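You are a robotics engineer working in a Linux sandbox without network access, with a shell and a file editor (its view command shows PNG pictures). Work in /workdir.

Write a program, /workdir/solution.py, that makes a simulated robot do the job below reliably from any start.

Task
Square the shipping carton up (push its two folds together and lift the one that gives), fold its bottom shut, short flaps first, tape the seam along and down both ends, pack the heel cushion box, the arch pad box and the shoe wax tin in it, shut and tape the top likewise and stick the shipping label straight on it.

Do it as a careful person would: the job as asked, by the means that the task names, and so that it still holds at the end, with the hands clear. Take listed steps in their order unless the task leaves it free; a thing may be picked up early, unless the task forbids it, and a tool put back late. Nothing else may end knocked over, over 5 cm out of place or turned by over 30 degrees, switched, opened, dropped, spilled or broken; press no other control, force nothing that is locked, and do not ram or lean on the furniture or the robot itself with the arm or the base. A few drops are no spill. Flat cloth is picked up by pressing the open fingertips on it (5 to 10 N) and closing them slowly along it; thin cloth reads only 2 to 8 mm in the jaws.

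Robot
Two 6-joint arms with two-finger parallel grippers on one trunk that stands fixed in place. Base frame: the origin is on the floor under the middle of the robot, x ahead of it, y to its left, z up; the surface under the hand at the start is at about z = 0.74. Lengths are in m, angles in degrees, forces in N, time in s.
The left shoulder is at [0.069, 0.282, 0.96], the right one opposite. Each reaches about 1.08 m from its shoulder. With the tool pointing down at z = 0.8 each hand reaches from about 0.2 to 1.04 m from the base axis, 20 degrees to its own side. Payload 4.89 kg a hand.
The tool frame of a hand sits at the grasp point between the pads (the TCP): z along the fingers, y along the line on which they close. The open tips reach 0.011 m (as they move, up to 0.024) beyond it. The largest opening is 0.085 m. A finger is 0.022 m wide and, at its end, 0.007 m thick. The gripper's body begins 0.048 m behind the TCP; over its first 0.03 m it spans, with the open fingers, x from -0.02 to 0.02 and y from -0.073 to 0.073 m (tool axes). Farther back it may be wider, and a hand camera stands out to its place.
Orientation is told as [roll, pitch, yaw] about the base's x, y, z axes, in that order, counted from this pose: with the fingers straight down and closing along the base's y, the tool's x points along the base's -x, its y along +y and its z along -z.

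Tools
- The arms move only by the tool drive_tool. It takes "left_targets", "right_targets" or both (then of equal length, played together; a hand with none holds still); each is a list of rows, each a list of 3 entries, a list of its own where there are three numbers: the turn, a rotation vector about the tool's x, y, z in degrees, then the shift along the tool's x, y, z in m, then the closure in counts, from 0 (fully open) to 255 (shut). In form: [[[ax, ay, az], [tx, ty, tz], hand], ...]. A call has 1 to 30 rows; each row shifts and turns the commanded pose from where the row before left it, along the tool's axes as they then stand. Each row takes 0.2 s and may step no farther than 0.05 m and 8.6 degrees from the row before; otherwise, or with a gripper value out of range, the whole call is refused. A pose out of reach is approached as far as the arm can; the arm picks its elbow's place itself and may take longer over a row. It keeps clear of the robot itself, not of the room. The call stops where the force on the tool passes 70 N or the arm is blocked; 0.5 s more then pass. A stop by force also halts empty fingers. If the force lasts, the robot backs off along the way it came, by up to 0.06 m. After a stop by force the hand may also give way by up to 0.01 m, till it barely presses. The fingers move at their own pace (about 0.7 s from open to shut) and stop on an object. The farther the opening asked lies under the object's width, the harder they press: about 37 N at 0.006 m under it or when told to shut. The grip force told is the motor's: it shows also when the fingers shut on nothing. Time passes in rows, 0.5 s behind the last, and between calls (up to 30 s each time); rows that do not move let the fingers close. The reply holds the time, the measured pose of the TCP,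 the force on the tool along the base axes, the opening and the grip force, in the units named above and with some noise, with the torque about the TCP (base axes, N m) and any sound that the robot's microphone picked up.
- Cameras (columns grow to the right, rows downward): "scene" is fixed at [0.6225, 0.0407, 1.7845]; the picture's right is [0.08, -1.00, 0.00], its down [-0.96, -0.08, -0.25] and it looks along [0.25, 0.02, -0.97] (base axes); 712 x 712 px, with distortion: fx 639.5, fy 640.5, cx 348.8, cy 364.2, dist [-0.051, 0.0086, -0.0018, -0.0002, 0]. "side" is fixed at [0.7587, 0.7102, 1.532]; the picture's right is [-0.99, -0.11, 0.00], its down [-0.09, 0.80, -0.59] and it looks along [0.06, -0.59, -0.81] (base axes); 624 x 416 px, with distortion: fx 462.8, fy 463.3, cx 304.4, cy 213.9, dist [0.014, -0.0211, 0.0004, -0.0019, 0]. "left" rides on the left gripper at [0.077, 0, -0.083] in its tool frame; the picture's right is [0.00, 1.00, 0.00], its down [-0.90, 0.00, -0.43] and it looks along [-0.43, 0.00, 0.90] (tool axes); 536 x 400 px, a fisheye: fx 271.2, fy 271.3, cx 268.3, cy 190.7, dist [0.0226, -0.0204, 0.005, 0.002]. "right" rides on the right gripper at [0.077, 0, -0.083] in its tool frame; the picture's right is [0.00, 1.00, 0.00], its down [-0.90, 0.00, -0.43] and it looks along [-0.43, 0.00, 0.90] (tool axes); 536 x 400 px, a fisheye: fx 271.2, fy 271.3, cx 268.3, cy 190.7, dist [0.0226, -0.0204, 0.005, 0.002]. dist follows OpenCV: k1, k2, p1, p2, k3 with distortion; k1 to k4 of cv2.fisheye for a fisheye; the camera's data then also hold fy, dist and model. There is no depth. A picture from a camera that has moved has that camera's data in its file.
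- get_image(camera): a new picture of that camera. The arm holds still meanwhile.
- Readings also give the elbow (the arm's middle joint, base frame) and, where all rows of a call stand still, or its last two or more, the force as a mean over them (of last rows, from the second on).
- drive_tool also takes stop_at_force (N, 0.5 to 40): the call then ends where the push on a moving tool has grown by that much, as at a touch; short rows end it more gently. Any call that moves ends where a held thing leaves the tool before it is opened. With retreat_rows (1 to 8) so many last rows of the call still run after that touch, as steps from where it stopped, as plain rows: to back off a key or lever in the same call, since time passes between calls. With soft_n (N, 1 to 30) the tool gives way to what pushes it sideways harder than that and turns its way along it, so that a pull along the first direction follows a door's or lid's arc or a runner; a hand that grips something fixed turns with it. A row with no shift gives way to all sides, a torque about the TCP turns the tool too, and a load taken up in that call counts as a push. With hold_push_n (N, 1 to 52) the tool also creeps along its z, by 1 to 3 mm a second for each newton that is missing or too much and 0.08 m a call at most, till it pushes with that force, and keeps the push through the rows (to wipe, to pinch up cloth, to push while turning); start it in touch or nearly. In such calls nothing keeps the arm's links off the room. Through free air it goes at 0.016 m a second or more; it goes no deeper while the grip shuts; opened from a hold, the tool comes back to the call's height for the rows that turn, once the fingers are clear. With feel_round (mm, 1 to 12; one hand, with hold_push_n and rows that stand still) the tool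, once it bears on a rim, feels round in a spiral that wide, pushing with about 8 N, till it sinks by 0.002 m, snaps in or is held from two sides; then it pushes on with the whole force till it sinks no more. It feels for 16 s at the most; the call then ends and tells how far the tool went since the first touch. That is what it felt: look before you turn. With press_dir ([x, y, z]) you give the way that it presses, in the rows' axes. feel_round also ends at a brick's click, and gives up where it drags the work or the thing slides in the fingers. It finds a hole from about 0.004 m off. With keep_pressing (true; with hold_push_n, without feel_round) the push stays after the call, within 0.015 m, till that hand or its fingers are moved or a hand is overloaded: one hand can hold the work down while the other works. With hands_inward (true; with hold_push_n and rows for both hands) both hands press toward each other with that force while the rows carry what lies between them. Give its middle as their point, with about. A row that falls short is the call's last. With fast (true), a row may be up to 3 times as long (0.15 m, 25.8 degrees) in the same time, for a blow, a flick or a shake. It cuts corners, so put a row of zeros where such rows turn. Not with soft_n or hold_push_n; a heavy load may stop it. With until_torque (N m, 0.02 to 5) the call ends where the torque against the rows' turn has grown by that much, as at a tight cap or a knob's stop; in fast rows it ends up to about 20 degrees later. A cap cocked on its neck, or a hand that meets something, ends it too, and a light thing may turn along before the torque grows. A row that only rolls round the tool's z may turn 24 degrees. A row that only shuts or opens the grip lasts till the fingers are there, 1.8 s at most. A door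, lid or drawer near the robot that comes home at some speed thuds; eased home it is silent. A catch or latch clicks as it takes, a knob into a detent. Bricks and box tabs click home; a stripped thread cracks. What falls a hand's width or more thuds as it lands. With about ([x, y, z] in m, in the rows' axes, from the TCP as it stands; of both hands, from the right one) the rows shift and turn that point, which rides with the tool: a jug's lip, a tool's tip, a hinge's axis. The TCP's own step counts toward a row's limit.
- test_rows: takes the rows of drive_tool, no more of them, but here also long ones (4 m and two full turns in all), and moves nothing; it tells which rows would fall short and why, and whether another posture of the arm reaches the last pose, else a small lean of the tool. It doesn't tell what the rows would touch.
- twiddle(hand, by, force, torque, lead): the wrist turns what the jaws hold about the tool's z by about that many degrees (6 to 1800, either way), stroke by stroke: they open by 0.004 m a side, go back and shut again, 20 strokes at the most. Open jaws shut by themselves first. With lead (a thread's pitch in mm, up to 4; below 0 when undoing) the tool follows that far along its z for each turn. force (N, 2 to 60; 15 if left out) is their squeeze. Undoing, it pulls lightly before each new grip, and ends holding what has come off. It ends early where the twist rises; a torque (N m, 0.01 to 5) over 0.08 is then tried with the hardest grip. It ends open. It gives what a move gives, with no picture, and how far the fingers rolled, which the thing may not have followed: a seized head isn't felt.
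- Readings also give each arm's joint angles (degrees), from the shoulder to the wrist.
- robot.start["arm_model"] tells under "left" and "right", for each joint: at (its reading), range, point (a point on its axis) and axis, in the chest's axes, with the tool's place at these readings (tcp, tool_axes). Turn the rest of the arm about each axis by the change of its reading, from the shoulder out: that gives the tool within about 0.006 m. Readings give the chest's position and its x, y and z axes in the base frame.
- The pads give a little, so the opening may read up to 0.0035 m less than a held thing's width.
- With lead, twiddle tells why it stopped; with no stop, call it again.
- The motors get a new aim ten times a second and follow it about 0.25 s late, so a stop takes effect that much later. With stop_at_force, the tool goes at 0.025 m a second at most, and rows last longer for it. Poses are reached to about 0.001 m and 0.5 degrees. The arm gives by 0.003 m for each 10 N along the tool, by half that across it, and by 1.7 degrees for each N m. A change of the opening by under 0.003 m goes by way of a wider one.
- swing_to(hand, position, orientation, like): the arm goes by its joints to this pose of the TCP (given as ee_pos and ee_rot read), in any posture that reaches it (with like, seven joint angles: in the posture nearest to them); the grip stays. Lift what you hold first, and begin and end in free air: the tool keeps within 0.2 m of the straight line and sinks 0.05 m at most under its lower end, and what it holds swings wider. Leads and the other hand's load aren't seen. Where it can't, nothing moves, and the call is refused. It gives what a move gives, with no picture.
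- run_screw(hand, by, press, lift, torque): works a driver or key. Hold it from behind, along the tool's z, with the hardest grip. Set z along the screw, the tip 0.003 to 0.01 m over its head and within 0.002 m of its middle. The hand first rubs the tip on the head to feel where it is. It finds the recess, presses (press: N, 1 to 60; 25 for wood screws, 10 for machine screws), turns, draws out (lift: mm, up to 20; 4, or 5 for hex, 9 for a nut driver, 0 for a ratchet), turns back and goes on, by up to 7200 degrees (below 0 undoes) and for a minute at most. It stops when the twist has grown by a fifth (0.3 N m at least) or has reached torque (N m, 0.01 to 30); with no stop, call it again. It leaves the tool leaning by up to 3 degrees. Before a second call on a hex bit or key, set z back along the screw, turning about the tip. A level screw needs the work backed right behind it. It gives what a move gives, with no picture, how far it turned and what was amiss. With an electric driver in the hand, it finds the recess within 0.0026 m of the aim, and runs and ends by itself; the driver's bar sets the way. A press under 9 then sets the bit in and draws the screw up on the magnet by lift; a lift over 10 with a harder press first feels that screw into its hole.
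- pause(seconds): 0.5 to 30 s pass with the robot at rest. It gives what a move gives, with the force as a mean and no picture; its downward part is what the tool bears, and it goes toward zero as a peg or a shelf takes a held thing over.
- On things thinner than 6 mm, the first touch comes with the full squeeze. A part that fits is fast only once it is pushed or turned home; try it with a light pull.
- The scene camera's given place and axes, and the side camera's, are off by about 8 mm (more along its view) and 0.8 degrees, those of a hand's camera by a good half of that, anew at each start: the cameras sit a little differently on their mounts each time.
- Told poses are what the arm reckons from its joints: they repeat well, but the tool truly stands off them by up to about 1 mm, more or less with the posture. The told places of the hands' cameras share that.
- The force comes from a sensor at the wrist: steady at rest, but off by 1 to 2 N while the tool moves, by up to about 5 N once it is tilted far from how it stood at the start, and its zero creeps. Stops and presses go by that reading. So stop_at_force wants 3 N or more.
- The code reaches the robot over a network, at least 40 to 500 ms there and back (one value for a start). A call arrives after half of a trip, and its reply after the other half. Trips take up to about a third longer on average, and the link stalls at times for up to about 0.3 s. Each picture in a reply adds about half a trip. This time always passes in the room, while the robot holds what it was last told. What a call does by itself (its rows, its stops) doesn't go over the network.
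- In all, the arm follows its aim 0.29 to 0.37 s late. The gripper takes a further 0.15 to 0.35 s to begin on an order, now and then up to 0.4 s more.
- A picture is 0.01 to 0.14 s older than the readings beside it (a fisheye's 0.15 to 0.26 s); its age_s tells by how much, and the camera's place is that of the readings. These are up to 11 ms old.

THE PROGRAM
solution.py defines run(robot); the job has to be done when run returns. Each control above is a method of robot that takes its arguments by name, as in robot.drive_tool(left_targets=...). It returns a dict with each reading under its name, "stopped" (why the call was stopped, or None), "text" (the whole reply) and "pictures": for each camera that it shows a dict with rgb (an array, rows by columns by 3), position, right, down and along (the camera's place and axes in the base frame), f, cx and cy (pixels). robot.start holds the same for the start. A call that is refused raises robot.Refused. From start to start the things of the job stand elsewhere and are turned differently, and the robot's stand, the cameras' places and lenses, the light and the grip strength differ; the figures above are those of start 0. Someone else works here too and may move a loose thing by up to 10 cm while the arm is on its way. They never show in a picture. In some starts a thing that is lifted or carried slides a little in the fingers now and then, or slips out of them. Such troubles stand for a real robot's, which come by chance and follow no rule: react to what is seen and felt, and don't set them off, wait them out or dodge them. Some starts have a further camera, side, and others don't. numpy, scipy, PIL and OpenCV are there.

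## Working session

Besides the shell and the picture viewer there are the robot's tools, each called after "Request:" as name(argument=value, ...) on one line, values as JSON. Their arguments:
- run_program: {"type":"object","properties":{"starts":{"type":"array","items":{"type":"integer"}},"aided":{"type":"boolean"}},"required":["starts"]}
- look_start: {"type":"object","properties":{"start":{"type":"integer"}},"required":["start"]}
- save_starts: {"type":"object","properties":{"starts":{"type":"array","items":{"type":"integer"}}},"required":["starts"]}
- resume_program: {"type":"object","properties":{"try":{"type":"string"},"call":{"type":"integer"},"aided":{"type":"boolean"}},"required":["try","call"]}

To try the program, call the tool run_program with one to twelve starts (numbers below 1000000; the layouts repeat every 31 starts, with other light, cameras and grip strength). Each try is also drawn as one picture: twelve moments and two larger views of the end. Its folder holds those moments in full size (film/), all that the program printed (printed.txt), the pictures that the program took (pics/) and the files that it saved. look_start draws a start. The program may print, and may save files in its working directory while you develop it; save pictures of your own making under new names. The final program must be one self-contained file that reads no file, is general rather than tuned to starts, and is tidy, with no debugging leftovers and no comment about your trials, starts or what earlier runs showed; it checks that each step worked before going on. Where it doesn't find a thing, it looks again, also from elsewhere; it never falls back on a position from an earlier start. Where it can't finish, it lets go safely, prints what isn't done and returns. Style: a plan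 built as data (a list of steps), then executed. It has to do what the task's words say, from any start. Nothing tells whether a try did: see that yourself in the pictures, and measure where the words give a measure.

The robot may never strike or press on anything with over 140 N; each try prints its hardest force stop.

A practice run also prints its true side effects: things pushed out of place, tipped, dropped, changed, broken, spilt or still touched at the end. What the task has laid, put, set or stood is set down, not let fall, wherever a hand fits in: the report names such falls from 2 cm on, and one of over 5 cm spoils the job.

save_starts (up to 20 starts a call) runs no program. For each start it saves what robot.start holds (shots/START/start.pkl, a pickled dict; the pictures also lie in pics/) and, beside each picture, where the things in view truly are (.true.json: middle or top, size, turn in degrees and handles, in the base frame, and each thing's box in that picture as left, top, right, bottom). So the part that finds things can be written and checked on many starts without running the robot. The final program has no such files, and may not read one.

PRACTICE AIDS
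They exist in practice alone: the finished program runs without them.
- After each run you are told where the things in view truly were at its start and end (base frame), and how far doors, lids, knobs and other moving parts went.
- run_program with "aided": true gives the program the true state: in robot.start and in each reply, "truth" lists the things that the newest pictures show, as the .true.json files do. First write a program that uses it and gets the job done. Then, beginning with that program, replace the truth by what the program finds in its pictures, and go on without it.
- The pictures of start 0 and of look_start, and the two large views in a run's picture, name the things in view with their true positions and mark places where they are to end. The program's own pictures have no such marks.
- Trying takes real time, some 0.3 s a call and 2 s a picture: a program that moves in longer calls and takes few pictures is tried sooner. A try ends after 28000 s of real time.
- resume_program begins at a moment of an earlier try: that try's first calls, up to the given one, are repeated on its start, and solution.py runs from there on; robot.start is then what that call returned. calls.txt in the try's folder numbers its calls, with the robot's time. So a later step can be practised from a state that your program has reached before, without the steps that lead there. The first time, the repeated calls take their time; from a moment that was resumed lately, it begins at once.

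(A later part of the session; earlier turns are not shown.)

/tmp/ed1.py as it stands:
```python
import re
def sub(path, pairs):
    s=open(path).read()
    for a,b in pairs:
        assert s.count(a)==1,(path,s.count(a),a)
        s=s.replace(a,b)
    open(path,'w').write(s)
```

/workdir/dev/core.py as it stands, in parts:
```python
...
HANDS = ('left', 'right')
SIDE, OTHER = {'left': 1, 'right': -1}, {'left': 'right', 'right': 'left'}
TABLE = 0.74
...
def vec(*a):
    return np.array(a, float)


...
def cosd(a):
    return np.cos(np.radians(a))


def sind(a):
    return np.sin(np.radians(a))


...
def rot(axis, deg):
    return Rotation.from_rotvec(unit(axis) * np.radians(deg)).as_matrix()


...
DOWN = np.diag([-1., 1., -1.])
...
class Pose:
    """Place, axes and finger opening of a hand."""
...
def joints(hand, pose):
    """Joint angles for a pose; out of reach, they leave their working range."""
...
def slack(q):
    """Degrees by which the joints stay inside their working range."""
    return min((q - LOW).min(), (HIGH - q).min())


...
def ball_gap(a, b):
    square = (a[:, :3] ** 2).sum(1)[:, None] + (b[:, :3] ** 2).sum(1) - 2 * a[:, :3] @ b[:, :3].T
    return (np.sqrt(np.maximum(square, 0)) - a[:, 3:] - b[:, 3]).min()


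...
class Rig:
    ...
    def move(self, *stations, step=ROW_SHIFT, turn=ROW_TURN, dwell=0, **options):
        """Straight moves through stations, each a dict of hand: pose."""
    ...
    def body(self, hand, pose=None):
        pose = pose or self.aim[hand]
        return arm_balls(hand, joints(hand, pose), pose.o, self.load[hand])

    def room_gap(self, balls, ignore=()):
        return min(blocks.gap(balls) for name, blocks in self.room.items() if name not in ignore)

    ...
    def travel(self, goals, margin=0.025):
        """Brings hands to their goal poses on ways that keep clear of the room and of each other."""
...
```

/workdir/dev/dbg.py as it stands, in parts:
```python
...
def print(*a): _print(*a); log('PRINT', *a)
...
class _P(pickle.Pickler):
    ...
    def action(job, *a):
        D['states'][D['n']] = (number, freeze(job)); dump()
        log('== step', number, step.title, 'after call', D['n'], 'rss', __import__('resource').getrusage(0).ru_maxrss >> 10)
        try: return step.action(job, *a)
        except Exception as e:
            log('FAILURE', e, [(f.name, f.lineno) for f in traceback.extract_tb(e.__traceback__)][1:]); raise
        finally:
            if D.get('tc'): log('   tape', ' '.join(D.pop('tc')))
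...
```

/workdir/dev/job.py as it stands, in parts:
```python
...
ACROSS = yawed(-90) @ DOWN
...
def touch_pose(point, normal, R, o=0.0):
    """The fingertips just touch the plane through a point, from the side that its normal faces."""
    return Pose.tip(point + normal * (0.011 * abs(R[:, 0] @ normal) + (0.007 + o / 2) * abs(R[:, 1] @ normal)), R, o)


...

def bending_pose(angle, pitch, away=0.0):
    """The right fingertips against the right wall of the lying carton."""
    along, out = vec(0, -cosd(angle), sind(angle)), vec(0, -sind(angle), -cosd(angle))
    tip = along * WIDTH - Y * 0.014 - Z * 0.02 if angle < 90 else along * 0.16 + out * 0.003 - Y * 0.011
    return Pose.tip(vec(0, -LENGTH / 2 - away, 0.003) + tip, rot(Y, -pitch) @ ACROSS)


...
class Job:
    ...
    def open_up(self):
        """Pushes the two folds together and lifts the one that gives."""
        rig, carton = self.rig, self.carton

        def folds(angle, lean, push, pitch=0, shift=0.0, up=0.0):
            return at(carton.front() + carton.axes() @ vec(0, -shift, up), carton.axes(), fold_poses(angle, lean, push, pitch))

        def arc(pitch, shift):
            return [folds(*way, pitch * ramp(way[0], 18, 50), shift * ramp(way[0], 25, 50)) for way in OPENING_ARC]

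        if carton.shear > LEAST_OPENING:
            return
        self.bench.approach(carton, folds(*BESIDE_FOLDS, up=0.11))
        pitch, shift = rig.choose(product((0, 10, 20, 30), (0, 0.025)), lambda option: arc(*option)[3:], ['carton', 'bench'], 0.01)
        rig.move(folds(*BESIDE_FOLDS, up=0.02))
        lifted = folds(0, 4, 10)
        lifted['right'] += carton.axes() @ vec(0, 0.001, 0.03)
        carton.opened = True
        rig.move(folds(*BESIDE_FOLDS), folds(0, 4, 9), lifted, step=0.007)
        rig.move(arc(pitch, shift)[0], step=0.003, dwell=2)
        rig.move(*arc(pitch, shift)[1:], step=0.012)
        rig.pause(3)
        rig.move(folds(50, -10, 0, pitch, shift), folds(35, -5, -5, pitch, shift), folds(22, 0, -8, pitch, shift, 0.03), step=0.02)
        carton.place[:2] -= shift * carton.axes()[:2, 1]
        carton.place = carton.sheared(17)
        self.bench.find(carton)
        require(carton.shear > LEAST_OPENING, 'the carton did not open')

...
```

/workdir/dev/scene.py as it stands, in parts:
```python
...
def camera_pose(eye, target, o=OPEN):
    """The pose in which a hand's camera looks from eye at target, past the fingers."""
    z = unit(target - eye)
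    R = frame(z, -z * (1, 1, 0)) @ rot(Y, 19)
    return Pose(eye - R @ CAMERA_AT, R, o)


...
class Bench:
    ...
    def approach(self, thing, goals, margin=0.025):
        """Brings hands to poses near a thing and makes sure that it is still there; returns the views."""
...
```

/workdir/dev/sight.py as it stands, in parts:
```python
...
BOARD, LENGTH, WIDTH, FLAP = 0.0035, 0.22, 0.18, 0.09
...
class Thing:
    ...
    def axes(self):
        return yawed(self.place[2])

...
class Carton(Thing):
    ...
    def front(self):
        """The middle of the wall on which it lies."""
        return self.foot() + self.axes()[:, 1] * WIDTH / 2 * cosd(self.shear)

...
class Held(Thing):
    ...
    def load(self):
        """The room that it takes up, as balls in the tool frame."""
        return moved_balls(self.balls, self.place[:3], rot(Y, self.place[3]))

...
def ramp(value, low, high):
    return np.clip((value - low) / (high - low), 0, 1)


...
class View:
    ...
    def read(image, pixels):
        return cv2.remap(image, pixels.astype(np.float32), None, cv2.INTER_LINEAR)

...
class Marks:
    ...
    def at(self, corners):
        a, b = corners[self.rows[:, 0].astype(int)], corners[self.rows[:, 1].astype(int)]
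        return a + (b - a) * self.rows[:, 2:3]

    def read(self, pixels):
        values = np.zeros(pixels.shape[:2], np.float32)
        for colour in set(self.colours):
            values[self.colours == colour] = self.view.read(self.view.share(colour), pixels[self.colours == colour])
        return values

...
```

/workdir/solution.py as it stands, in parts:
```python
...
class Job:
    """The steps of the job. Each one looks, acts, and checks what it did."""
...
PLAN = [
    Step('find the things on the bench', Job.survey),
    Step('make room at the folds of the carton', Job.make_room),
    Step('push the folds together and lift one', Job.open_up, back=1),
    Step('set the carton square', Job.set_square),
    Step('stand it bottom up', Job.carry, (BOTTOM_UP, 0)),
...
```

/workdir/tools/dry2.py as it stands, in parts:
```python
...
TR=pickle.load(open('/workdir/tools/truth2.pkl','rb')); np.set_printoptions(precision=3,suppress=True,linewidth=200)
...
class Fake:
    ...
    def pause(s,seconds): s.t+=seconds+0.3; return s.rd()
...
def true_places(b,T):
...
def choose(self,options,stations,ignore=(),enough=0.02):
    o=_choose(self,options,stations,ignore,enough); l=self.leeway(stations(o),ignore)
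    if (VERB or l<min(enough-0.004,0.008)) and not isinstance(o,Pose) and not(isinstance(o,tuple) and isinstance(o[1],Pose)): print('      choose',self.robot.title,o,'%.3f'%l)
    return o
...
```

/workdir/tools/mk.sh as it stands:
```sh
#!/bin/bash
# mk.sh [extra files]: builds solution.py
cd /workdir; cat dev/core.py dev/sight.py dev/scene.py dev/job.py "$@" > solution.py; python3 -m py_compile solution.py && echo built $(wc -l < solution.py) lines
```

```bash
cd /workdir && cat > /tmp/d24.py <<'E'
import sys
__name__='x'
exec(open('/workdir/tools/dry2.py').read())
for s in (24,20,18,28):
    st=pickle.load(open(f'/workdir/shots/{s}/start.pkl','rb')); F=Fake(st); F.job=job=Job(F); F.title='s'
    job.rig.travel({h: camera_pose(vec(0.55, 0.03 + 0.3 * SIDE[h], 1.2), vec(0.82, 0.03 + 0.28 * SIDE[h], TABLE)) for h in HANDS})
    true_places(job.bench,TR[s])
    for step in PLAN[1:3]: F.title=step.title; step.action(job,*step.arguments)
    rig,carton=job.rig,job.carton; print(s,carton.place)
    for yaw in (0,-15,-30):
      R = rot(Z,yaw)@rot(Y, -55) @ DOWN
      def pin(back, up): return at(carton.front(), carton.axes(), {'left': touch_pose(vec(-0.105 - back, -0.015, BOARD + up), Z, R)})
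      def bend(angle, pitch, away=0.0, up=0.0): return at(carton.front() + Z * up, carton.axes(), {'right': bending_pose(angle, pitch, away)})
      for pitch in (0,8,15,25,35):
        out=[]
        for a in (17,60,90,131):
            S={**pin(0,0.02),**bend(a,pitch)}; B=[rig.body(h,p) for h,p in S.items()]
            out.append('sl %.0f sr %.0f arms %.3f room %.3f'%(slack(joints('left',S['left'])),slack(joints('right',S['right'])),ball_gap(*B),rig.room_gap(np.vstack(B),['carton','bench'])))
        print('  ',yaw,pitch,' | '.join(out))
E
python3 /tmp/d24.py
```

```text
24 [ 0.795  0.22   0.    17.     0.     0.     0.   ]
   0 0 sl 29 sr 35 arms 0.203 room 0.044 | sl 29 sr 5 arms 0.211 room 0.144 | sl 29 sr -13 arms 0.150 room 0.144 | sl 29 sr -13 arms 0.064 room 0.144
   0 8 sl 29 sr 46 arms 0.190 room 0.039 | sl 29 sr 24 arms 0.202 room 0.144 | sl 29 sr -13 arms 0.166 room 0.144 | sl 29 sr -13 arms 0.078 room 0.144
   0 15 sl 29 sr 50 arms 0.179 room 0.036 | sl 29 sr 34 arms 0.192 room 0.144 | sl 29 sr 2 arms 0.166 room 0.144 | sl 29 sr -13 arms 0.078 room 0.144
   0 25 sl 29 sr 52 arms 0.164 room 0.034 | sl 29 sr 46 arms 0.179 room 0.144 | sl 29 sr 23 arms 0.149 room 0.144 | sl 29 sr -13 arms 0.079 room 0.144
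   0 35 sl 29 sr 51 arms 0.150 room 0.031 | sl 29 sr 53 arms 0.161 room 0.144 | sl 29 sr 34 arms 0.132 room 0.144 | sl 29 sr -13 arms 0.068 room 0.144
   -15 0 sl 27 sr 35 arms 0.220 room 0.044 | sl 27 sr 5 arms 0.229 room 0.127 | sl 27 sr -13 arms 0.165 room 0.127 | sl 27 sr -13 arms 0.073 room 0.127
   -15 8 sl 27 sr 46 arms 0.210 room 0.039 | sl 27 sr 24 arms 0.220 room 0.127 | sl 27 sr -13 arms 0.175 room 0.127 | sl 27 sr -13 arms 0.082 room 0.127
   -15 15 sl 27 sr 50 arms 0.200 room 0.036 | sl 27 sr 34 arms 0.209 room 0.127 | sl 27 sr 2 arms 0.178 room 0.127 | sl 27 sr -13 arms 0.086 room 0.127
   -15 25 sl 27 sr 52 arms 0.186 room 0.034 | sl 27 sr 46 arms 0.192 room 0.127 | sl 27 sr 23 arms 0.162 room 0.127 | sl 27 sr -13 arms 0.083 room 0.127
   -15 35 sl 27 sr 51 arms 0.172 room 0.031 | sl 27 sr 53 arms 0.174 room 0.127 | sl 27 sr 34 arms 0.146 room 0.127 | sl 27 sr -13 arms 0.080 room 0.127
   -30 0 sl 28 sr 35 arms 0.222 room 0.044 | sl 28 sr 5 arms 0.230 room 0.107 | sl 28 sr -13 arms 0.171 room 0.107 | sl 28 sr -13 arms 0.080 room 0.107
   -30 8 sl 28 sr 46 arms 0.215 room 0.039 | sl 28 sr 24 arms 0.224 room 0.107 | sl 28 sr -13 arms 0.177 room 0.107 | sl 28 sr -13 arms 0.085 room 0.107
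   -30 15 sl 28 sr 50 arms 0.208 room 0.036 | sl 28 sr 34 arms 0.216 room 0.107 | sl 28 sr 2 arms 0.181 room 0.107 | sl 28 sr -13 arms 0.093 room 0.107
   -30 25 sl 28 sr 52 arms 0.199 room 0.034 | sl 28 sr 46 arms 0.201 room 0.107 | sl 28 sr 23 arms 0.172 room 0.107 | sl 28 sr -13 arms 0.086 room 0.107
   -30 35 sl 28 sr 51 arms 0.190 room 0.031 | sl 28 sr 53 arms 0.186 room 0.107 | sl 28 sr 34 arms 0.153 room 0.107 | sl 28 sr -13 arms 0.080 room 0.107
20 [ 0.75   0.025  0.    17.     0.     0.     0.   ]
   0 0 sl 38 sr 61 arms 0.203 room 0.001 | sl 38 sr 56 arms 0.211 room 0.112 | sl 38 sr 43 arms 0.176 room 0.178 | sl 38 sr 27 arms 0.127 room 0.178
   0 8 sl 38 sr 63 arms 0.190 room -0.000 | sl 38 sr 65 arms 0.202 room 0.111 | sl 38 sr 53 arms 0.176 room 0.178 | sl 38 sr 38 arms 0.126 room 0.178
   0 15 sl 38 sr 61 arms 0.179 room -0.002 | sl 38 sr 66 arms 0.192 room 0.111 | sl 38 sr 59 arms 0.166 room 0.178 | sl 38 sr 46 arms 0.116 room 0.178
   0 25 sl 38 sr 54 arms 0.164 room -0.004 | sl 38 sr 63 arms 0.179 room 0.110 | sl 38 sr 59 arms 0.149 room 0.178 | sl 38 sr 52 arms 0.099 room 0.178
   0 35 sl 38 sr 48 arms 0.150 room -0.004 | sl 38 sr 56 arms 0.161 room 0.110 | sl 38 sr 60 arms 0.129 room 0.178 | sl 38 sr 53 arms 0.054 room 0.178
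   -15 0 sl 34 sr 61 arms 0.220 room 0.001 | sl 34 sr 56 arms 0.229 room 0.112 | sl 34 sr 43 arms 0.182 room 0.156 | sl 34 sr 27 arms 0.126 room 0.156
   -15 8 sl 34 sr 63 arms 0.210 room -0.000 | sl 34 sr 65 arms 0.220 room 0.111 | sl 34 sr 53 arms 0.181 room 0.156 | sl 34 sr 38 arms 0.125 room 0.156
   -15 15 sl 34 sr 61 arms 0.200 room -0.002 | sl 34 sr 66 arms 0.209 room 0.111 | sl 34 sr 59 arms 0.178 room 0.156 | sl 34 sr 46 arms 0.115 room 0.156
   -15 25 sl 34 sr 54 arms 0.186 room -0.004 | sl 34 sr 63 arms 0.192 room 0.110 | sl 34 sr 59 arms 0.162 room 0.156 | sl 34 sr 52 arms 0.098 room 0.156
   -15 35 sl 34 sr 48 arms 0.172 room -0.004 | sl 34 sr 56 arms 0.174 room 0.110 | sl 34 sr 60 arms 0.146 room 0.156 | sl 34 sr 53 arms 0.082 room 0.156
   -30 0 sl 32 sr 61 arms 0.222 room 0.001 | sl 32 sr 56 arms 0.230 room 0.112 | sl 32 sr 43 arms 0.182 room 0.138 | sl 32 sr 27 arms 0.125 room 0.138
   -30 8 sl 32 sr 63 arms 0.215 room -0.000 | sl 32 sr 65 arms 0.224 room 0.111 | sl 32 sr 53 arms 0.182 room 0.138 | sl 32 sr 38 arms 0.124 room 0.138
   -30 15 sl 32 sr 61 arms 0.208 room -0.002 | sl 32 sr 66 arms 0.216 room 0.111 | sl 32 sr 59 arms 0.181 room 0.138 | sl 32 sr 46 arms 0.112 room 0.138
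   -30 25 sl 32 sr 54 arms 0.199 room -0.004 | sl 32 sr 63 arms 0.201 room 0.110 | sl 32 sr 59 arms 0.172 room 0.138 | sl 32 sr 52 arms 0.096 room 0.138
   -30 35 sl 32 sr 48 arms 0.190 room -0.004 | sl 32 sr 56 arms 0.186 room 0.110 | sl 32 sr 60 arms 0.153 room 0.138 | sl 32 sr 53 arms 0.081 room 0.138
18 [ 0.75   0.161  0.    17.     0.     0.     0.   ]
   0 0 sl 26 sr 54 arms 0.203 room 0.015 | sl 26 sr 38 arms 0.211 room 0.124 | sl 26 sr 13 arms 0.176 room 0.208 | sl 26 sr -13 arms 0.101 room 0.238
   0 8 sl 26 sr 57 arms 0.190 room 0.016 | sl 26 sr 48 arms 0.202 room 0.124 | sl 26 sr 28 arms 0.176 room 0.214 | sl 26 sr -13 arms 0.119 room 0.228
   0 15 sl 26 sr 59 arms 0.179 room 0.017 | sl 26 sr 55 arms 0.192 room 0.125 | sl 26 sr 38 arms 0.166 room 0.215 | sl 26 sr 8 arms 0.116 room 0.225
   0 25 sl 26 sr 59 arms 0.164 room 0.018 | sl 26 sr 56 arms 0.179 room 0.125 | sl 26 sr 48 arms 0.149 room 0.214 | sl 26 sr 25 arms 0.099 room 0.226
   0 35 sl 26 sr 58 arms 0.150 room 0.019 | sl 26 sr 56 arms 0.161 room 0.124 | sl 26 sr 51 arms 0.132 room 0.214 | sl 26 sr 35 arms 0.067 room 0.226
   -15 0 sl 23 sr 54 arms 0.220 room 0.015 | sl 23 sr 38 arms 0.229 room 0.124 | sl 23 sr 13 arms 0.182 room 0.208 | sl 23 sr -13 arms 0.101 room 0.238
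   -15 8 sl 23 sr 57 arms 0.210 room 0.016 | sl 23 sr 48 arms 0.220 room 0.124 | sl 23 sr 28 arms 0.181 room 0.214 | sl 23 sr -13 arms 0.118 room 0.228
   -15 15 sl 23 sr 59 arms 0.200 room 0.017 | sl 23 sr 55 arms 0.209 room 0.125 | sl 23 sr 38 arms 0.178 room 0.215 | sl 23 sr 8 arms 0.115 room 0.225
   -15 25 sl 23 sr 59 arms 0.186 room 0.018 | sl 23 sr 56 arms 0.192 room 0.125 | sl 23 sr 48 arms 0.162 room 0.214 | sl 23 sr 25 arms 0.098 room 0.226
   -15 35 sl 23 sr 58 arms 0.172 room 0.019 | sl 23 sr 56 arms 0.174 room 0.124 | sl 23 sr 51 arms 0.146 room 0.214 | sl 23 sr 35 arms 0.083 room 0.226
   -30 0 sl 23 sr 54 arms 0.222 room 0.015 | sl 23 sr 38 arms 0.230 room 0.124 | sl 23 sr 13 arms 0.182 room 0.208 | sl 23 sr -13 arms 0.100 room 0.238
   -30 8 sl 23 sr 57 arms 0.215 room 0.016 | sl 23 sr 48 arms 0.224 room 0.124 | sl 23 sr 28 arms 0.182 room 0.214 | sl 23 sr -13 arms 0.118 room 0.228
   -30 15 sl 23 sr 59 arms 0.208 room 0.017 | sl 23 sr 55 arms 0.216 room 0.125 | sl 23 sr 38 arms 0.181 room 0.215 | sl 23 sr 8 arms 0.112 room 0.225
   -30 25 sl 23 sr 59 arms 0.199 room 0.018 | sl 23 sr 56 arms 0.201 room 0.125 | sl 23 sr 48 arms 0.172 room 0.214 | sl 23 sr 25 arms 0.096 room 0.226
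   -30 35 sl 23 sr 58 arms 0.190 room 0.019 | sl 23 sr 56 arms 0.186 room 0.124 | sl 23 sr 51 arms 0.153 room 0.214 | sl 23 sr 35 arms 0.081 room 0.226
28 [ 0.81   0.151  7.    17.     0.     0.     0.   ]
   0 0 sl 37 sr 34 arms 0.203 room 0.046 | sl 37 sr 13 arms 0.211 room 0.132 | sl 37 sr -13 arms 0.160 room 0.145 | sl 37 sr -13 arms 0.075 room 0.145
   0 8 sl 37 sr 45 arms 0.190 room 0.035 | sl 37 sr 30 arms 0.202 room 0.139 | sl 37 sr 6 arms 0.176 room 0.145 | sl 37 sr -13 arms 0.099 room 0.145
   0 15 sl 37 sr 51 arms 0.179 room 0.026 | sl 37 sr 40 arms 0.192 room 0.138 | sl 37 sr 23 arms 0.166 room 0.145 | sl 37 sr -13 arms 0.108 room 0.145
   0 25 sl 37 sr 52 arms 0.164 room 0.015 | sl 37 sr 52 arms 0.179 room 0.138 | sl 37 sr 38 arms 0.149 room 0.145 | sl 37 sr 15 arms 0.098 room 0.145
   0 35 sl 37 sr 52 arms 0.150 room 0.006 | sl 37 sr 57 arms 0.161 room 0.132 | sl 37 sr 48 arms 0.126 room 0.145 | sl 37 sr 29 arms 0.050 room 0.145
   -15 0 sl 33 sr 34 arms 0.220 room 0.046 | sl 33 sr 13 arms 0.229 room 0.130 | sl 33 sr -13 arms 0.170 room 0.130 | sl 33 sr -13 arms 0.078 room 0.130
   -15 8 sl 33 sr 45 arms 0.210 room 0.035 | sl 33 sr 30 arms 0.220 room 0.130 | sl 33 sr 6 arms 0.181 room 0.130 | sl 33 sr -13 arms 0.099 room 0.130
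   -15 15 sl 33 sr 51 arms 0.200 room 0.026 | sl 33 sr 40 arms 0.209 room 0.130 | sl 33 sr 23 arms 0.178 room 0.130 | sl 33 sr -13 arms 0.108 room 0.130
   -15 25 sl 33 sr 52 arms 0.186 room 0.015 | sl 33 sr 52 arms 0.192 room 0.130 | sl 33 sr 38 arms 0.162 room 0.130 | sl 33 sr 15 arms 0.098 room 0.130
   -15 35 sl 33 sr 52 arms 0.172 room 0.006 | sl 33 sr 57 arms 0.174 room 0.130 | sl 33 sr 48 arms 0.146 room 0.130 | sl 33 sr 29 arms 0.077 room 0.130
   -30 0 sl 32 sr 34 arms 0.222 room 0.046 | sl 32 sr 13 arms 0.230 room 0.111 | sl 32 sr -13 arms 0.172 room 0.111 | sl 32 sr -13 arms 0.080 room 0.111
   -30 8 sl 32 sr 45 arms 0.215 room 0.035 | sl 32 sr 30 arms 0.224 room 0.111 | sl 32 sr 6 arms 0.182 room 0.111 | sl 32 sr -13 arms 0.099 room 0.111
   -30 15 sl 32 sr 51 arms 0.208 room 0.026 | sl 32 sr 40 arms 0.216 room 0.111 | sl 32 sr 23 arms 0.181 room 0.111 | sl 32 sr -13 arms 0.106 room 0.111
   -30 25 sl 32 sr 52 arms 0.199 room 0.015 | sl 32 sr 52 arms 0.201 room 0.111 | sl 32 sr 38 arms 0.172 room 0.111 | sl 32 sr 15 arms 0.096 room 0.111
   -30 35 sl 32 sr 52 arms 0.190 room 0.006 | sl 32 sr 57 arms 0.186 room 0.111 | sl 32 sr 48 arms 0.153 room 0.111 | sl 32 sr 29 arms 0.081 room 0.111
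```

```bash
cd /workdir && cat > /tmp/ed2.py <<'E'
exec(open('/tmp/ed1.py').read().split('\nsub(')[0])
sub('dev/job.py',[
('''def bending_pose(angle, pitch, away=0.0):
    """The right fingertips against the right wall of the lying carton."""
    along, out = vec(0, -cosd(angle), sind(angle)), vec(0, -sind(angle), -cosd(angle))
    tip = along * WIDTH - Y * 0.014 - Z * 0.02 if angle < 90 else along * 0.16 + out * 0.003 - Y * 0.011
    return Pose.tip(vec(0, -LENGTH / 2 - away, 0.003) + tip, rot(Y, -pitch) @ ACROSS)
''','''def bending_pose(angle, lean, pitch, away=0.0):
    """The right fingertips against the right wall of the lying carton."""
    along, out = vec(0, -cosd(angle), sind(angle)), vec(0, -sind(angle), -cosd(angle))
    R = rot(X, lean * ramp(angle, 90, 125)) @ rot(Y, -pitch) @ ACROSS
    tip = along * WIDTH - Y * 0.014 - Z * 0.02 if angle < 90 else along * 0.16 + out * 0.003 - R[:, 0] * 0.011
    return Pose.tip(vec(0, -LENGTH / 2 - away, 0.003) + tip, R)
'''),
('''        pitch, shift = rig.choose(product((0, 10, 20, 30), (0, 0.025)), lambda option: arc(*option)[3:], ['carton', 'bench'], 0.01)
''','''        pitch, shift = rig.choose(product((0, 10, 20, 30), (0, 0.025)), lambda option: arc(*option)[3:],
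                                  ['carton', 'bench', 'order board', *self.bench.goods], 0.01)
'''),
('''        def bend(angle, pitch, away=0.0, up=0.0):
            return at(carton.front() + Z * up, carton.axes(), {'right': bending_pose(angle, pitch, away)})

        start = carton.shear
        pitch = rig.choose((15, 25, 35), lambda pitch: [{**pin(0, 0.02), **bend(a, pitch)} for a in (60, 90, 131)], ['carton'])
        self.bench.approach(carton, {**pin(0.08, 0.04), **bend(start, pitch, 0.008, 0.07)}, margin=0.02)
        rig.move({**pin(0.035, 0.012), **bend(start, pitch, 0.008, 0.03)}, {**pin(0, 0.008), **bend(start, pitch, 0.005)},
                 step=0.03)
        rig.move(pin(0, -0.0045), step=0.005, dwell=1)
        rig.move(*(bend(angle, pitch) for angle in np.linspace(start, 131, 10)), step=0.035)
        rig.pause(8)
        rig.move(*(bend(angle, pitch) for angle in (120, 105, 90, 75)), bend(65, pitch, 0.02), step=0.035)
        rig.move({**pin(0, 0.012), **bend(65, pitch, 0.03, 0.03)}, pin(0.08, 0.04))
''','''        def bend(angle, slant, away=0.0, up=0.0):
            return at(carton.front() + Z * up, carton.axes(), {'right': bending_pose(angle, *slant, away)})

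        start = carton.shear
        slant = rig.choose(product((0, 15, 30), (15, 25, 35)),
                           lambda slant: [{**pin(0, 0.02), **bend(a, slant)} for a in (60, 90, 110, 131)], ['carton'])
        self.bench.approach(carton, {**pin(0.08, 0.04), **bend(start, slant, 0.008, 0.07)}, margin=0.02)
        rig.move({**pin(0.035, 0.012), **bend(start, slant, 0.008, 0.03)}, {**pin(0, 0.008), **bend(start, slant, 0.005)},
                 step=0.03)
        rig.move(pin(0, -0.0045), step=0.005, dwell=1)
        rig.move(*(bend(angle, slant) for angle in np.linspace(start, 131, 10)), step=0.035)
        rig.pause(8)
        rig.move(*(bend(angle, slant) for angle in (120, 105, 90, 75)), bend(65, slant, 0.02), step=0.035)
        rig.move({**pin(0, 0.012), **bend(65, slant, 0.03, 0.03)}, pin(0.08, 0.04))
'''),
])
E
python3 /tmp/ed2.py; export OMP_NUM_THREADS=1 OPENBLAS_NUM_THREADS=1; (V=1 python3 tools/dry2.py 24 28 > /tmp/d1.txt & V=1 python3 tools/dry2.py 20 19 > /tmp/d2.txt; wait); cat /tmp/d1.txt /tmp/d2.txt | grep -v "r-tape gun': -0.00[012]\|'l-carton': -\?0.0}\|'r-label feeder': 0.0004\| sim " | cut -c1-170
```

```text
== start 24
   flat [  0.814   0.172 -13.   ] -> [array([0.795, 0.216, 0.   ])] work [0.735 0.155]
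      choose make room at the folds of the carton (0.15, 0) 0.039
      choose push the folds together and lift one (20, 0) 0.038
      choose set the carton square (15, 35) 0.023
      choose stand it bottom up (45, 45, 1, array([-0.,  0.,  0.])) 0.033
      choose stand it bottom up (45, 55, 1, array([-0.,  0.,  0.])) 0.030
      choose turn its bottom seam to the gun (45, 60, 1, array([0., 0., 0.])) 0.034
      choose turn its bottom seam to the gun (45, 45, 1, array([0., 0., 0.])) 0.029
      choose fold the short bottom flaps 15 0.071
      choose fold the short bottom flaps 22 0.025
      choose fold the long bottom flaps [  0. -15.   0.] 0.053
      choose tape the bottom (0, 15) 0.034
      choose lay the carton on its side (45, 45, 1, array([-0.,  0.,  0.])) 0.034
      choose lay the carton on its side (35, 45, 1, array([-0.,  0.,  0.])) 0.023
      choose stand it top up (45, 45, 1, array([-0.012,  0.   ,  0.   ])) 0.032
      choose stand it top up (35, 45, -1, array([-0.012,  0.   ,  0.   ])) 0.025
      choose turn its top seam to the gun (45, 60, 1, array([0.   , 0.   , 0.012])) 0.036
      choose turn its top seam to the gun (28, 60, -1, array([0.   , 0.   , 0.012])) 0.023
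   !! turn its top seam to the gun | carry 1371 travel {'r-carton': -0.0029}
      choose fold the short top flaps 15 0.059
      choose fold the short top flaps 22 0.050
      choose fold the long top flaps [  0. -15.   0.] 0.077
      choose tape the top (0, 15) 0.034
      choose stick the label on [-8. -8.  0.] 0.028
== start 28
   flat [ 0.818  0.119 -2.   ] -> [array([0.81 , 0.147, 7.   ])] work [0.735 0.14 ]
      choose make room at the folds of the carton (0.15, 0) 0.045
      choose push the folds together and lift one (10, 0) 0.030
      choose set the carton square (0, 25) 0.018
      choose stand it bottom up (45, 45, 1, array([-0.,  0.,  0.])) 0.029
      choose stand it bottom up (45, 55, 1, array([-0.,  0.,  0.])) 0.029
      choose turn its bottom seam to the gun (45, 60, 1, array([0., 0., 0.])) 0.036
      choose turn its bottom seam to the gun (45, 45, 1, array([0., 0., 0.])) 0.025
      choose fold the short bottom flaps 15 0.073
      choose fold the short bottom flaps 22 0.033
      choose fold the long bottom flaps [  0. -15.   0.] 0.052
      choose tape the bottom (0, 15) 0.034
      choose lay the carton on its side (45, 45, 1, array([-0.,  0.,  0.])) 0.036
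      choose lay the carton on its side (45, 45, -1, array([-0.,  0.,  0.])) 0.032
      choose stand it top up (45, 45, -1, array([-0.012,  0.   ,  0.   ])) 0.032
      choose stand it top up (45, 55, -1, array([-0.012,  0.   ,  0.   ])) 0.013
      choose turn its top seam to the gun (45, 60, 1, array([0.   , 0.   , 0.012])) 0.022
      choose turn its top seam to the gun (28, 60, 1, array([0.   , 0.   , 0.012])) 0.016
      choose fold the short top flaps 15 0.060
      choose fold the short top flaps 15 0.029
      choose fold the long top flaps [  0. -15.   0.] 0.076
      choose tape the top (0, 15) 0.034
      choose stick the label on [-8. -8.  0.] 0.028
== start 20
   flat [ 0.813  0.038 -3.   ] -> [array([0.75 , 0.046, 0.   ])] work [0.735 0.04 ]
      choose make room at the folds of the carton (0.15, 0) 0.087
      choose push the folds together and lift one (0, 0) 0.070
      choose set the carton square (0, 15) 0.025
      choose stand it bottom up (45, 45, 1, array([-0.,  0.,  0.])) 0.031
      choose stand it bottom up (45, 45, -1, array([-0.,  0.,  0.])) 0.031
      choose turn its bottom seam to the gun (45, 60, 1, array([0., 0., 0.])) 0.051
      choose turn its bottom seam to the gun (45, 60, 1, array([0., 0., 0.])) 0.021
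      choose fold the short bottom flaps 15 0.084
      choose fold the short bottom flaps 15 0.044
      choose fold the long bottom flaps [  0. -15.   0.] 0.033
      choose tape the bottom (0, 15) 0.034
      choose lay the carton on its side (45, 45, 1, array([-0.,  0.,  0.])) 0.041
      choose lay the carton on its side (45, 45, -1, array([-0.,  0.,  0.])) 0.028
      choose stand it top up (45, 45, -1, array([-0.012,  0.   ,  0.   ])) 0.028
      choose stand it top up (35, 45, -1, array([-0.012,  0.   ,  0.   ])) 0.025
      choose turn its top seam to the gun (45, 60, 1, array([0.   , 0.   , 0.012])) 0.021
      choose turn its top seam to the gun (35, 60, -1, array([0.   , 0.   , 0.012])) 0.021
      choose fold the short top flaps 15 0.073
      choose fold the short top flaps 15 0.066
      choose fold the long top flaps [  0. -15.   0.] 0.061
      choose tape the top (0, 15) 0.034
      choose stick the label on [-8. -8.  0.] 0.021
== start 19
   flat [ 0.853  0.022 16.   ] -> [array([0.81, 0.01, 0.  ])] work [0.735 0.025]
      choose make room at the folds of the carton (0.15, 0) 0.035
      choose push the folds together and lift one (0, 0) 0.058
   !! push the folds together and lift one | open_up 1300  {'l-order board': -0.002}
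   !! push the folds together and lift one | open_up 1304  {'l-order board': -0.0004}
      choose set the carton square (0, 15) 0.014
      choose stand it bottom up (45, 45, 1, array([-0.,  0.,  0.])) 0.034
      choose stand it bottom up (45, 55, 1, array([-0.,  0.,  0.])) 0.034
      choose turn its bottom seam to the gun (45, 60, 1, array([0., 0., 0.])) 0.054
      choose turn its bottom seam to the gun (45, 60, -1, array([0., 0., 0.])) 0.027
      choose fold the short bottom flaps 15 0.087
      choose fold the short bottom flaps 15 0.049
      choose fold the long bottom flaps [  0. -15.   0.] 0.029
      choose tape the bottom (0, 15) 0.034
      choose lay the carton on its side (45, 45, 1, array([-0.,  0.,  0.])) 0.041
      choose lay the carton on its side (45, 45, -1, array([-0.,  0.,  0.])) 0.037
      choose stand it top up (45, 45, -1, array([-0.012,  0.   ,  0.   ])) 0.032
      choose stand it top up (45, 45, -1, array([-0.012,  0.   ,  0.   ])) 0.026
      choose turn its top seam to the gun (45, 60, -1, array([0.   , 0.   , 0.012])) 0.028
      choose turn its top seam to the gun (35, 60, -1, array([0.   , 0.   , 0.012])) 0.024
      choose fold the short top flaps 15 0.075
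      choose fold the short top flaps 15 0.070
      choose fold the long top flaps [  0. -15.   0.] 0.058
      choose tape the top (0, 15) 0.034
      choose stick the label on [-8. -8.  0.] 0.019
```

```bash
cd /workdir && tools/mk.sh dev/dbg.py && python3 -c "import ast;ast.parse(open('solution.py').read())"
```

```text
built 1971 lines
```

Request:
run_program(starts=[22,33,37,24], aided=true)

```text
start 22: the program ran to its end; ended at 872 s after 441 calls; force stops 0; side effects: none; picture: runs/033_start22/film.png
truly, at the start (base frame, m): heel cushion box middle [0.84, 0.464, 0.767], turned 63.0 degrees; shipping carton inside top [0.798, 0.159, 0.833], turned -117.0 degrees; arch pad box middle [0.768, 0.5, 0.764], turned 63.0 degrees; shoe wax tin middle [0.698, 0.536, 0.761], turned 63.0 degrees; shipping label middle [0.689, -0.253, 0.815], turned -112.0 degrees; order board middle [0.77, 0.499, 0.744], turned 63.0 degrees; shipping carton right bottom flap middle [0.666, 0.001, 0.745], turned to -0.0 degrees (shut 90.0, open 0.0); shipping carton back bottom flap middle [0.672, 0.021, 0.752], turned to 0.0 degrees (shut 90.0, open 0.0); label feeder middle [0.702, -0.258, 0.777], turned -112.0 degrees; shipping carton right wall middle [0.749, -0.04, 0.745], turned to 2.0 degrees (shut 90.0, open 0.0); shipping carton back wall middle [0.758, -0.022, 0.752], turned to 178.0 degrees (shut 90.0, open 0.0); shipping carton left bottom flap middle [0.765, 0.198, 0.749], turned to 0.0 degrees (shut 90.0, open 0.0); shipping carton front bottom flap middle [0.752, 0.182, 0.742], turned to 0.0 degrees (shut 90.0, open 0.0); shipping carton right top flap middle [0.832, -0.082, 0.745], turned to -0.0 degrees (shut 90.0, open 0.0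); shipping carton back top flap middle [0.844, -0.065, 0.752], turned to 0.0 degrees (shut 90.0, open 0.0)
truly, at the end (base frame, m): shipping carton middle [0.793, 0.109, 0.792], turned -40.0 degrees; heel cushion box middle [0.727, 0.084, 0.765], turned 50.0 degrees; shipping carton inside top [0.734, 0.038, 0.748], turned -40.0 degrees; arch pad box middle [0.777, 0.031, 0.762], turned 50.0 degrees; shoe wax tin middle [0.674, 0.02, 0.76], turned 68.0 degrees; shipping label middle [0.713, 0.007, 0.845], turned -130.0 degrees; label feeder middle [0.702, -0.258, 0.777], turned -112.0 degrees; order board middle [0.77, 0.499, 0.744], turned 63.0 degrees; shipping carton left top flap middle [0.686, 0.08, 0.839], turned to 89.9 degrees (shut 90.0, open 0.0); shipping carton left wall middle [0.65, 0.108, 0.792], turned to 88.0 degrees (shut 90.0, open 0.0); red tape gun middle [0.899, -0.301, 0.769], turned 92.0 degrees; shipping carton front top flap middle [0.763, 0.074, 0.843], turned to 90.1 degrees (shut 90.0, open 0.0)
truly, parts that move: shipping carton right bottom flap turns from 90 (shut) to 0 (open) degrees: -0 at the start, -0 to 127 on the way, 89.7 at the end; shipping carton back bottom flap turns from 90 (shut) to 0 (open) degrees: 0 at the start, 0 to 90.3 on the way, 90 at the end; shipping carton right wall turns from 90 (shut) to 0 (open) degrees: 2 at the start, 2 to 129.2 on the way, 88 at the end; shipping carton back wall turns from 90 (shut) to 0 (open) degrees: 178 at the start, 50.8 to 178 on the way, 92 at the end; shipping carton left bottom flap turns from 90 (shut) to 0 (open) degrees: 0 at the start, -0.1 to 113.9 on the way, 89.7 at the end; shipping carton front bottom flap turns from 90 (shut) to 0 (open) degrees: 0 at the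 start, 0 to 90.3 on the way, 90 at the end; shipping carton right top flap turns from 90 (shut) to 0 (open) degrees: -0 at the start, -0 to 112.8 on the way, 89.9 at the end; shipping carton back top flap turns from 90 (shut) to 0 (open) degrees: 0 at the start, -1.5 to 90.3 on the way, 90.1 at the end
Trouble while trying to check the bottom tape: the tape does not cover the seam.
The carton is packed, taped and labelled.

start 33: the program ran to its end; ended at 730 s after 363 calls; force stops 0; side effects: none; picture: runs/033_start33/film.png
truly, at the start (base frame, m): shipping carton middle [0.788, 0.07, 0.742], turned -90.0 degrees; heel cushion box middle [0.853, 0.449, 0.767], turned -171.0 degrees; shipping carton inside top [0.743, 0.07, 0.833], turned -90.0 degrees; arch pad box middle [0.865, 0.37, 0.764], turned -171.0 degrees; shoe wax tin middle [0.877, 0.292, 0.761], turned -171.0 degrees; shipping label middle [0.709, -0.34, 0.815], turned -90.0 degrees; shipping carton back bottom flap middle [0.692, -0.11, 0.752], turned to 0.0 degrees (shut 90.0, open 0.0); label feeder middle [0.723, -0.34, 0.777], turned -90.0 degrees; shipping carton back wall middle [0.788, -0.11, 0.752], turned to 178.0 degrees (shut 90.0, open 0.0); shipping carton front bottom flap middle [0.692, 0.07, 0.742], turned to 0.0 degrees (shut 90.0, open 0.0); shipping carton left bottom flap middle [0.696, 0.09, 0.749], turned to 0.0 degrees (shut 90.0, open 0.0); shipping carton back top flap middle [0.884, -0.11, 0.752], turned to 0.0 degrees (shut 90.0, open 0.0); red tape gun middle [0.888, -0.405, 0.769], turned 90.0 degrees; shipping carton left wall middle [0.788, 0.09, 0.749], turned to 2.0 degrees (shut 90.0, open 0.0)
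truly, at the end (base frame, m): shipping carton middle [0.795, 0.102, 0.792], turned -39.0 degrees; heel cushion box middle [0.732, 0.075, 0.765], turned -129.0 degrees; shipping carton inside top [0.736, 0.031, 0.748], turned -39.0 degrees; arch pad box middle [0.781, 0.024, 0.762], turned -129.0 degrees; shoe wax tin middle [0.678, 0.011, 0.76], turned -166.0 degrees; shipping label middle [0.717, 0.0, 0.845], turned -129.0 degrees; label feeder middle [0.723, -0.34, 0.777], turned -90.0 degrees; red tape gun middle [0.887, -0.406, 0.769], turned 88.0 degrees; order board middle [0.865, 0.372, 0.744], turned -171.0 degrees; shipping carton left top flap middle [0.688, 0.072, 0.839], turned to 89.9 degrees (shut 90.0, open 0.0); shipping carton left wall middle [0.652, 0.1, 0.792], turned to 88.5 degrees (shut 90.0, open 0.0); shipping carton front top flap middle [0.766, 0.066, 0.843], turned to 90.1 degrees (shut 90.0, open 0.0)
truly, parts that move: shipping carton back bottom flap turns from 90 (shut) to 0 (open) degrees: 0 at the start, 0 to 90.3 on the way, 90 at the end; shipping carton back wall turns from 90 (shut) to 0 (open) degrees: 178 at the start, 49.9 to 178 on the way, 91.5 at the end; shipping carton front bottom flap turns from 90 (shut) to 0 (open) degrees: 0 at the start, 0 to 90.3 on the way, 90 at the end; shipping carton left bottom flap turns from 90 (shut) to 0 (open) degrees: 0 at the start, -0.1 to 115.1 on the way, 89.7 at the end; shipping carton back top flap turns from 90 (shut) to 0 (open) degrees: 0 at the start, 0 to 90.3 on the way, 90 at the end; shipping carton left wall turns from 90 (shut) to 0 (open) degrees: 2 at the start, 2 to 130.1 on the way, 88.5 at the end; shipping carton left top flap turns from 90 (shut) to 0 (open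) degrees: 0 at the start, 0 to 113.9 on the way, 89.9 at the end; shipping carton front top flap turns from 90 (shut) to 0 (open) degrees: 0 at the start, -1 to 90.3 on the way, 90.1 at the end
The carton is packed, taped and labelled.

start 37: the program ran to its end; ended at 685 s after 375 calls; force stops 0; side effects: none; picture: runs/033_start37/film.png
truly, at the start (base frame, m): shipping carton middle [0.788, 0.02, 0.742], turned -90.0 degrees; heel cushion box middle [0.754, 0.236, 0.767], turned -63.0 degrees; shipping carton inside top [0.743, 0.02, 0.833], turned -90.0 degrees; arch pad box middle [0.825, 0.272, 0.764], turned -63.0 degrees; shoe wax tin middle [0.895, 0.308, 0.761], turned -63.0 degrees; shipping label middle [0.709, -0.39, 0.815], turned -90.0 degrees; shipping carton back bottom flap middle [0.692, -0.16, 0.752], turned to 0.0 degrees (shut 90.0, open 0.0); shipping carton back wall middle [0.788, -0.16, 0.752], turned to 178.0 degrees (shut 90.0, open 0.0); shipping carton front bottom flap middle [0.692, 0.02, 0.742], turned to 0.0 degrees (shut 90.0, open 0.0); label feeder middle [0.723, -0.39, 0.777], turned -90.0 degrees; shipping carton left bottom flap middle [0.696, 0.04, 0.749], turned to 0.0 degrees (shut 90.0, open 0.0); shipping carton back top flap middle [0.884, -0.16, 0.752], turned to 0.0 degrees (shut 90.0, open 0.0); shipping carton left wall middle [0.788, 0.04, 0.749], turned to 2.0 degrees (shut 90.0, open 0.0); order board middle [0.823, 0.271, 0.744], turned -63.0 degrees; shipping carton front top flap middle [0.884, 0.02, 0.742], turned to 0.0 degrees (shut 90.0, open 0.0); shipping carton left top flap middle [0.88, 0.04, 0.749], turned to 0.0 degrees (shut 90.0, open 0.0)
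truly, at the end (base frame, m): shipping carton middle [0.796, 0.001, 0.792], turned -40.0 degrees; heel cushion box middle [0.73, -0.025, 0.765], turned -129.0 degrees; shipping carton inside top [0.737, -0.069, 0.748], turned -40.0 degrees; arch pad box middle [0.781, -0.077, 0.762], turned -130.0 degrees; shoe wax tin middle [0.676, -0.091, 0.76], turned -57.0 degrees; shipping label middle [0.714, -0.102, 0.845], turned -130.0 degrees; label feeder middle [0.723, -0.39, 0.777], turned -90.0 degrees; shipping carton back top flap middle [0.71, -0.107, 0.843], turned to 90.0 degrees (shut 90.0, open 0.0); shipping carton back wall middle [0.681, -0.142, 0.792], turned to 91.0 degrees (shut 90.0, open 0.0); red tape gun middle [0.888, -0.456, 0.769], turned 89.0 degrees; order board middle [0.823, 0.271, 0.744], turned -63.0 degrees; shipping carton right top flap middle [0.789, -0.113, 0.839], turned to 89.9 degrees (shut 90.0, open 0.0); shipping carton right wall middle [0.824, -0.142, 0.792], turned to 89.0 degrees (shut 90.0, open 0.0)
truly, parts that move: shipping carton back bottom flap turns from 90 (shut) to 0 (open) degrees: 0 at the start, 0 to 90.3 on the way, 90 at the end; shipping carton back wall turns from 90 (shut) to 0 (open) degrees: 178 at the start, 50.4 to 178 on the way, 91 at the end; shipping carton front bottom flap turns from 90 (shut) to 0 (open) degrees: 0 at the start, 0 to 90.3 on the way, 90 at the end; shipping carton left bottom flap turns from 90 (shut) to 0 (open) degrees: 0 at the start, -0.1 to 114.5 on the way, 89.7 at the end; shipping carton back top flap turns from 90 (shut) to 0 (open) degrees: 0 at the start, -0.4 to 90.3 on the way, 90 at the end; shipping carton left wall turns from 90 (shut) to 0 (open) degrees: 2 at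 the start, 2 to 129.6 on the way, 89 at the end; shipping carton front top flap turns from 90 (shut) to 0 (open) degrees: 0 at the start, -1.1 to 90.3 on the way, 90.1 at the end; shipping carton left top flap turns from 90 (shut) to 0 (open) degrees: 0 at the start, 0 to 114.5 on the way, 89.9 at the end
The carton is packed, taped and labelled.

start 24: the program ran to its end; ended at 738 s after 401 calls; force stops 0; side effects: none; picture: runs/033_start24/film.png
truly, at the start (base frame, m): shipping carton middle [0.834, 0.259, 0.742], turned -103.0 degrees; heel cushion box middle [0.818, 0.618, 0.767], turned 130.0 degrees; shipping carton inside top [0.79, 0.27, 0.833], turned -103.0 degrees; arch pad box middle [0.757, 0.566, 0.764], turned 130.0 degrees; shoe wax tin middle [0.697, 0.516, 0.761], turned 130.0 degrees; shipping label middle [0.715, -0.129, 0.815], turned -55.0 degrees; shipping carton back bottom flap middle [0.698, 0.107, 0.752], turned to 0.0 degrees (shut 90.0, open 0.0); shipping carton right bottom flap middle [0.697, 0.086, 0.745], turned to -0.0 degrees (shut 90.0, open 0.0); label feeder middle [0.726, -0.122, 0.777], turned -55.0 degrees
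truly, at the end (base frame, m): shipping carton middle [0.791, 0.233, 0.792], turned -42.0 degrees; heel cushion box middle [0.728, 0.211, 0.765], turned 48.0 degrees; shipping carton inside top [0.73, 0.165, 0.748], turned -42.0 degrees; arch pad box middle [0.774, 0.156, 0.762], turned 47.0 degrees; shoe wax tin middle [0.667, 0.147, 0.76], turned 131.0 degrees; shipping label middle [0.708, 0.133, 0.846], turned -132.0 degrees; shipping carton left top flap middle [0.684, 0.208, 0.839], turned to 89.9 degrees (shut 90.0, open 0.0); shipping carton left wall middle [0.649, 0.237, 0.792], turned to 87.9 degrees (shut 90.0, open 0.0); shipping carton front top flap middle [0.761, 0.199, 0.843], turned to 90.1 degrees (shut 90.0, open 0.0); shipping carton back top flap middle [0.704, 0.126, 0.843], turned to 90.1 degrees (shut 90.0, open 0.0); order board middle [0.759, 0.568, 0.744], turned 130.0 degrees; shipping carton left bottom flap middle [0.684, 0.208, 0.745], turned to 89.7 degrees (shut 90.0, open 0.0); shipping carton right top flap middle [0.781, 0.117, 0.839], turned to 89.9 degrees (shut 90.0, open 0.0); shipping carton front bottom flap middle [0.761, 0.199, 0.742], turned to 90.0 degrees (shut 90.0, open 0.0); shipping carton back wall middle [0.674, 0.092, 0.792], turned to 92.1 degrees (shut 90.0, open 0.0); label feeder middle [0.726, -0.122, 0.777], turned -55.0 degrees
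truly, parts that move: shipping carton back bottom flap turns from 90 (shut) to 0 (open) degrees: 0 at the start, -1 to 90.3 on the way, 90 at the end; shipping carton right bottom flap turns from 90 (shut) to 0 (open) degrees: -0 at the start, -0 to 125.2 on the way, 89.7 at the end; shipping carton left bottom flap turns from 90 (shut) to 0 (open) degrees: 0 at the start, 0 to 114.6 on the way, 89.7 at the end; shipping carton front bottom flap turns from 90 (shut) to 0 (open) degrees: 0 at the start, -0.1 to 90.3 on the way, 90 at the end; shipping carton left wall turns from 90 (shut) to 0 (open) degrees: 2 at the start, 2 to 130.5 on the way, 87.9 at the end; shipping carton back wall turns from 90 (shut) to 0 (open) degrees: 178 at the start, 49.5 to 178 on the way, 92.1 at the end; shipping carton left top flap turns from 90 (shut) to 0 (open) degrees: 0 at the start, 0 to 113.1 on the way, 89.9 at the end; shipping carton front top flap turns from 90 (shut) to 0 (open) degrees: 0 at the start, -1.1 to 90.3 on the way, 90.1 at the end
Trouble while trying to set the carton square: the carton does not stay square.
The carton is packed, taped and labelled.
```

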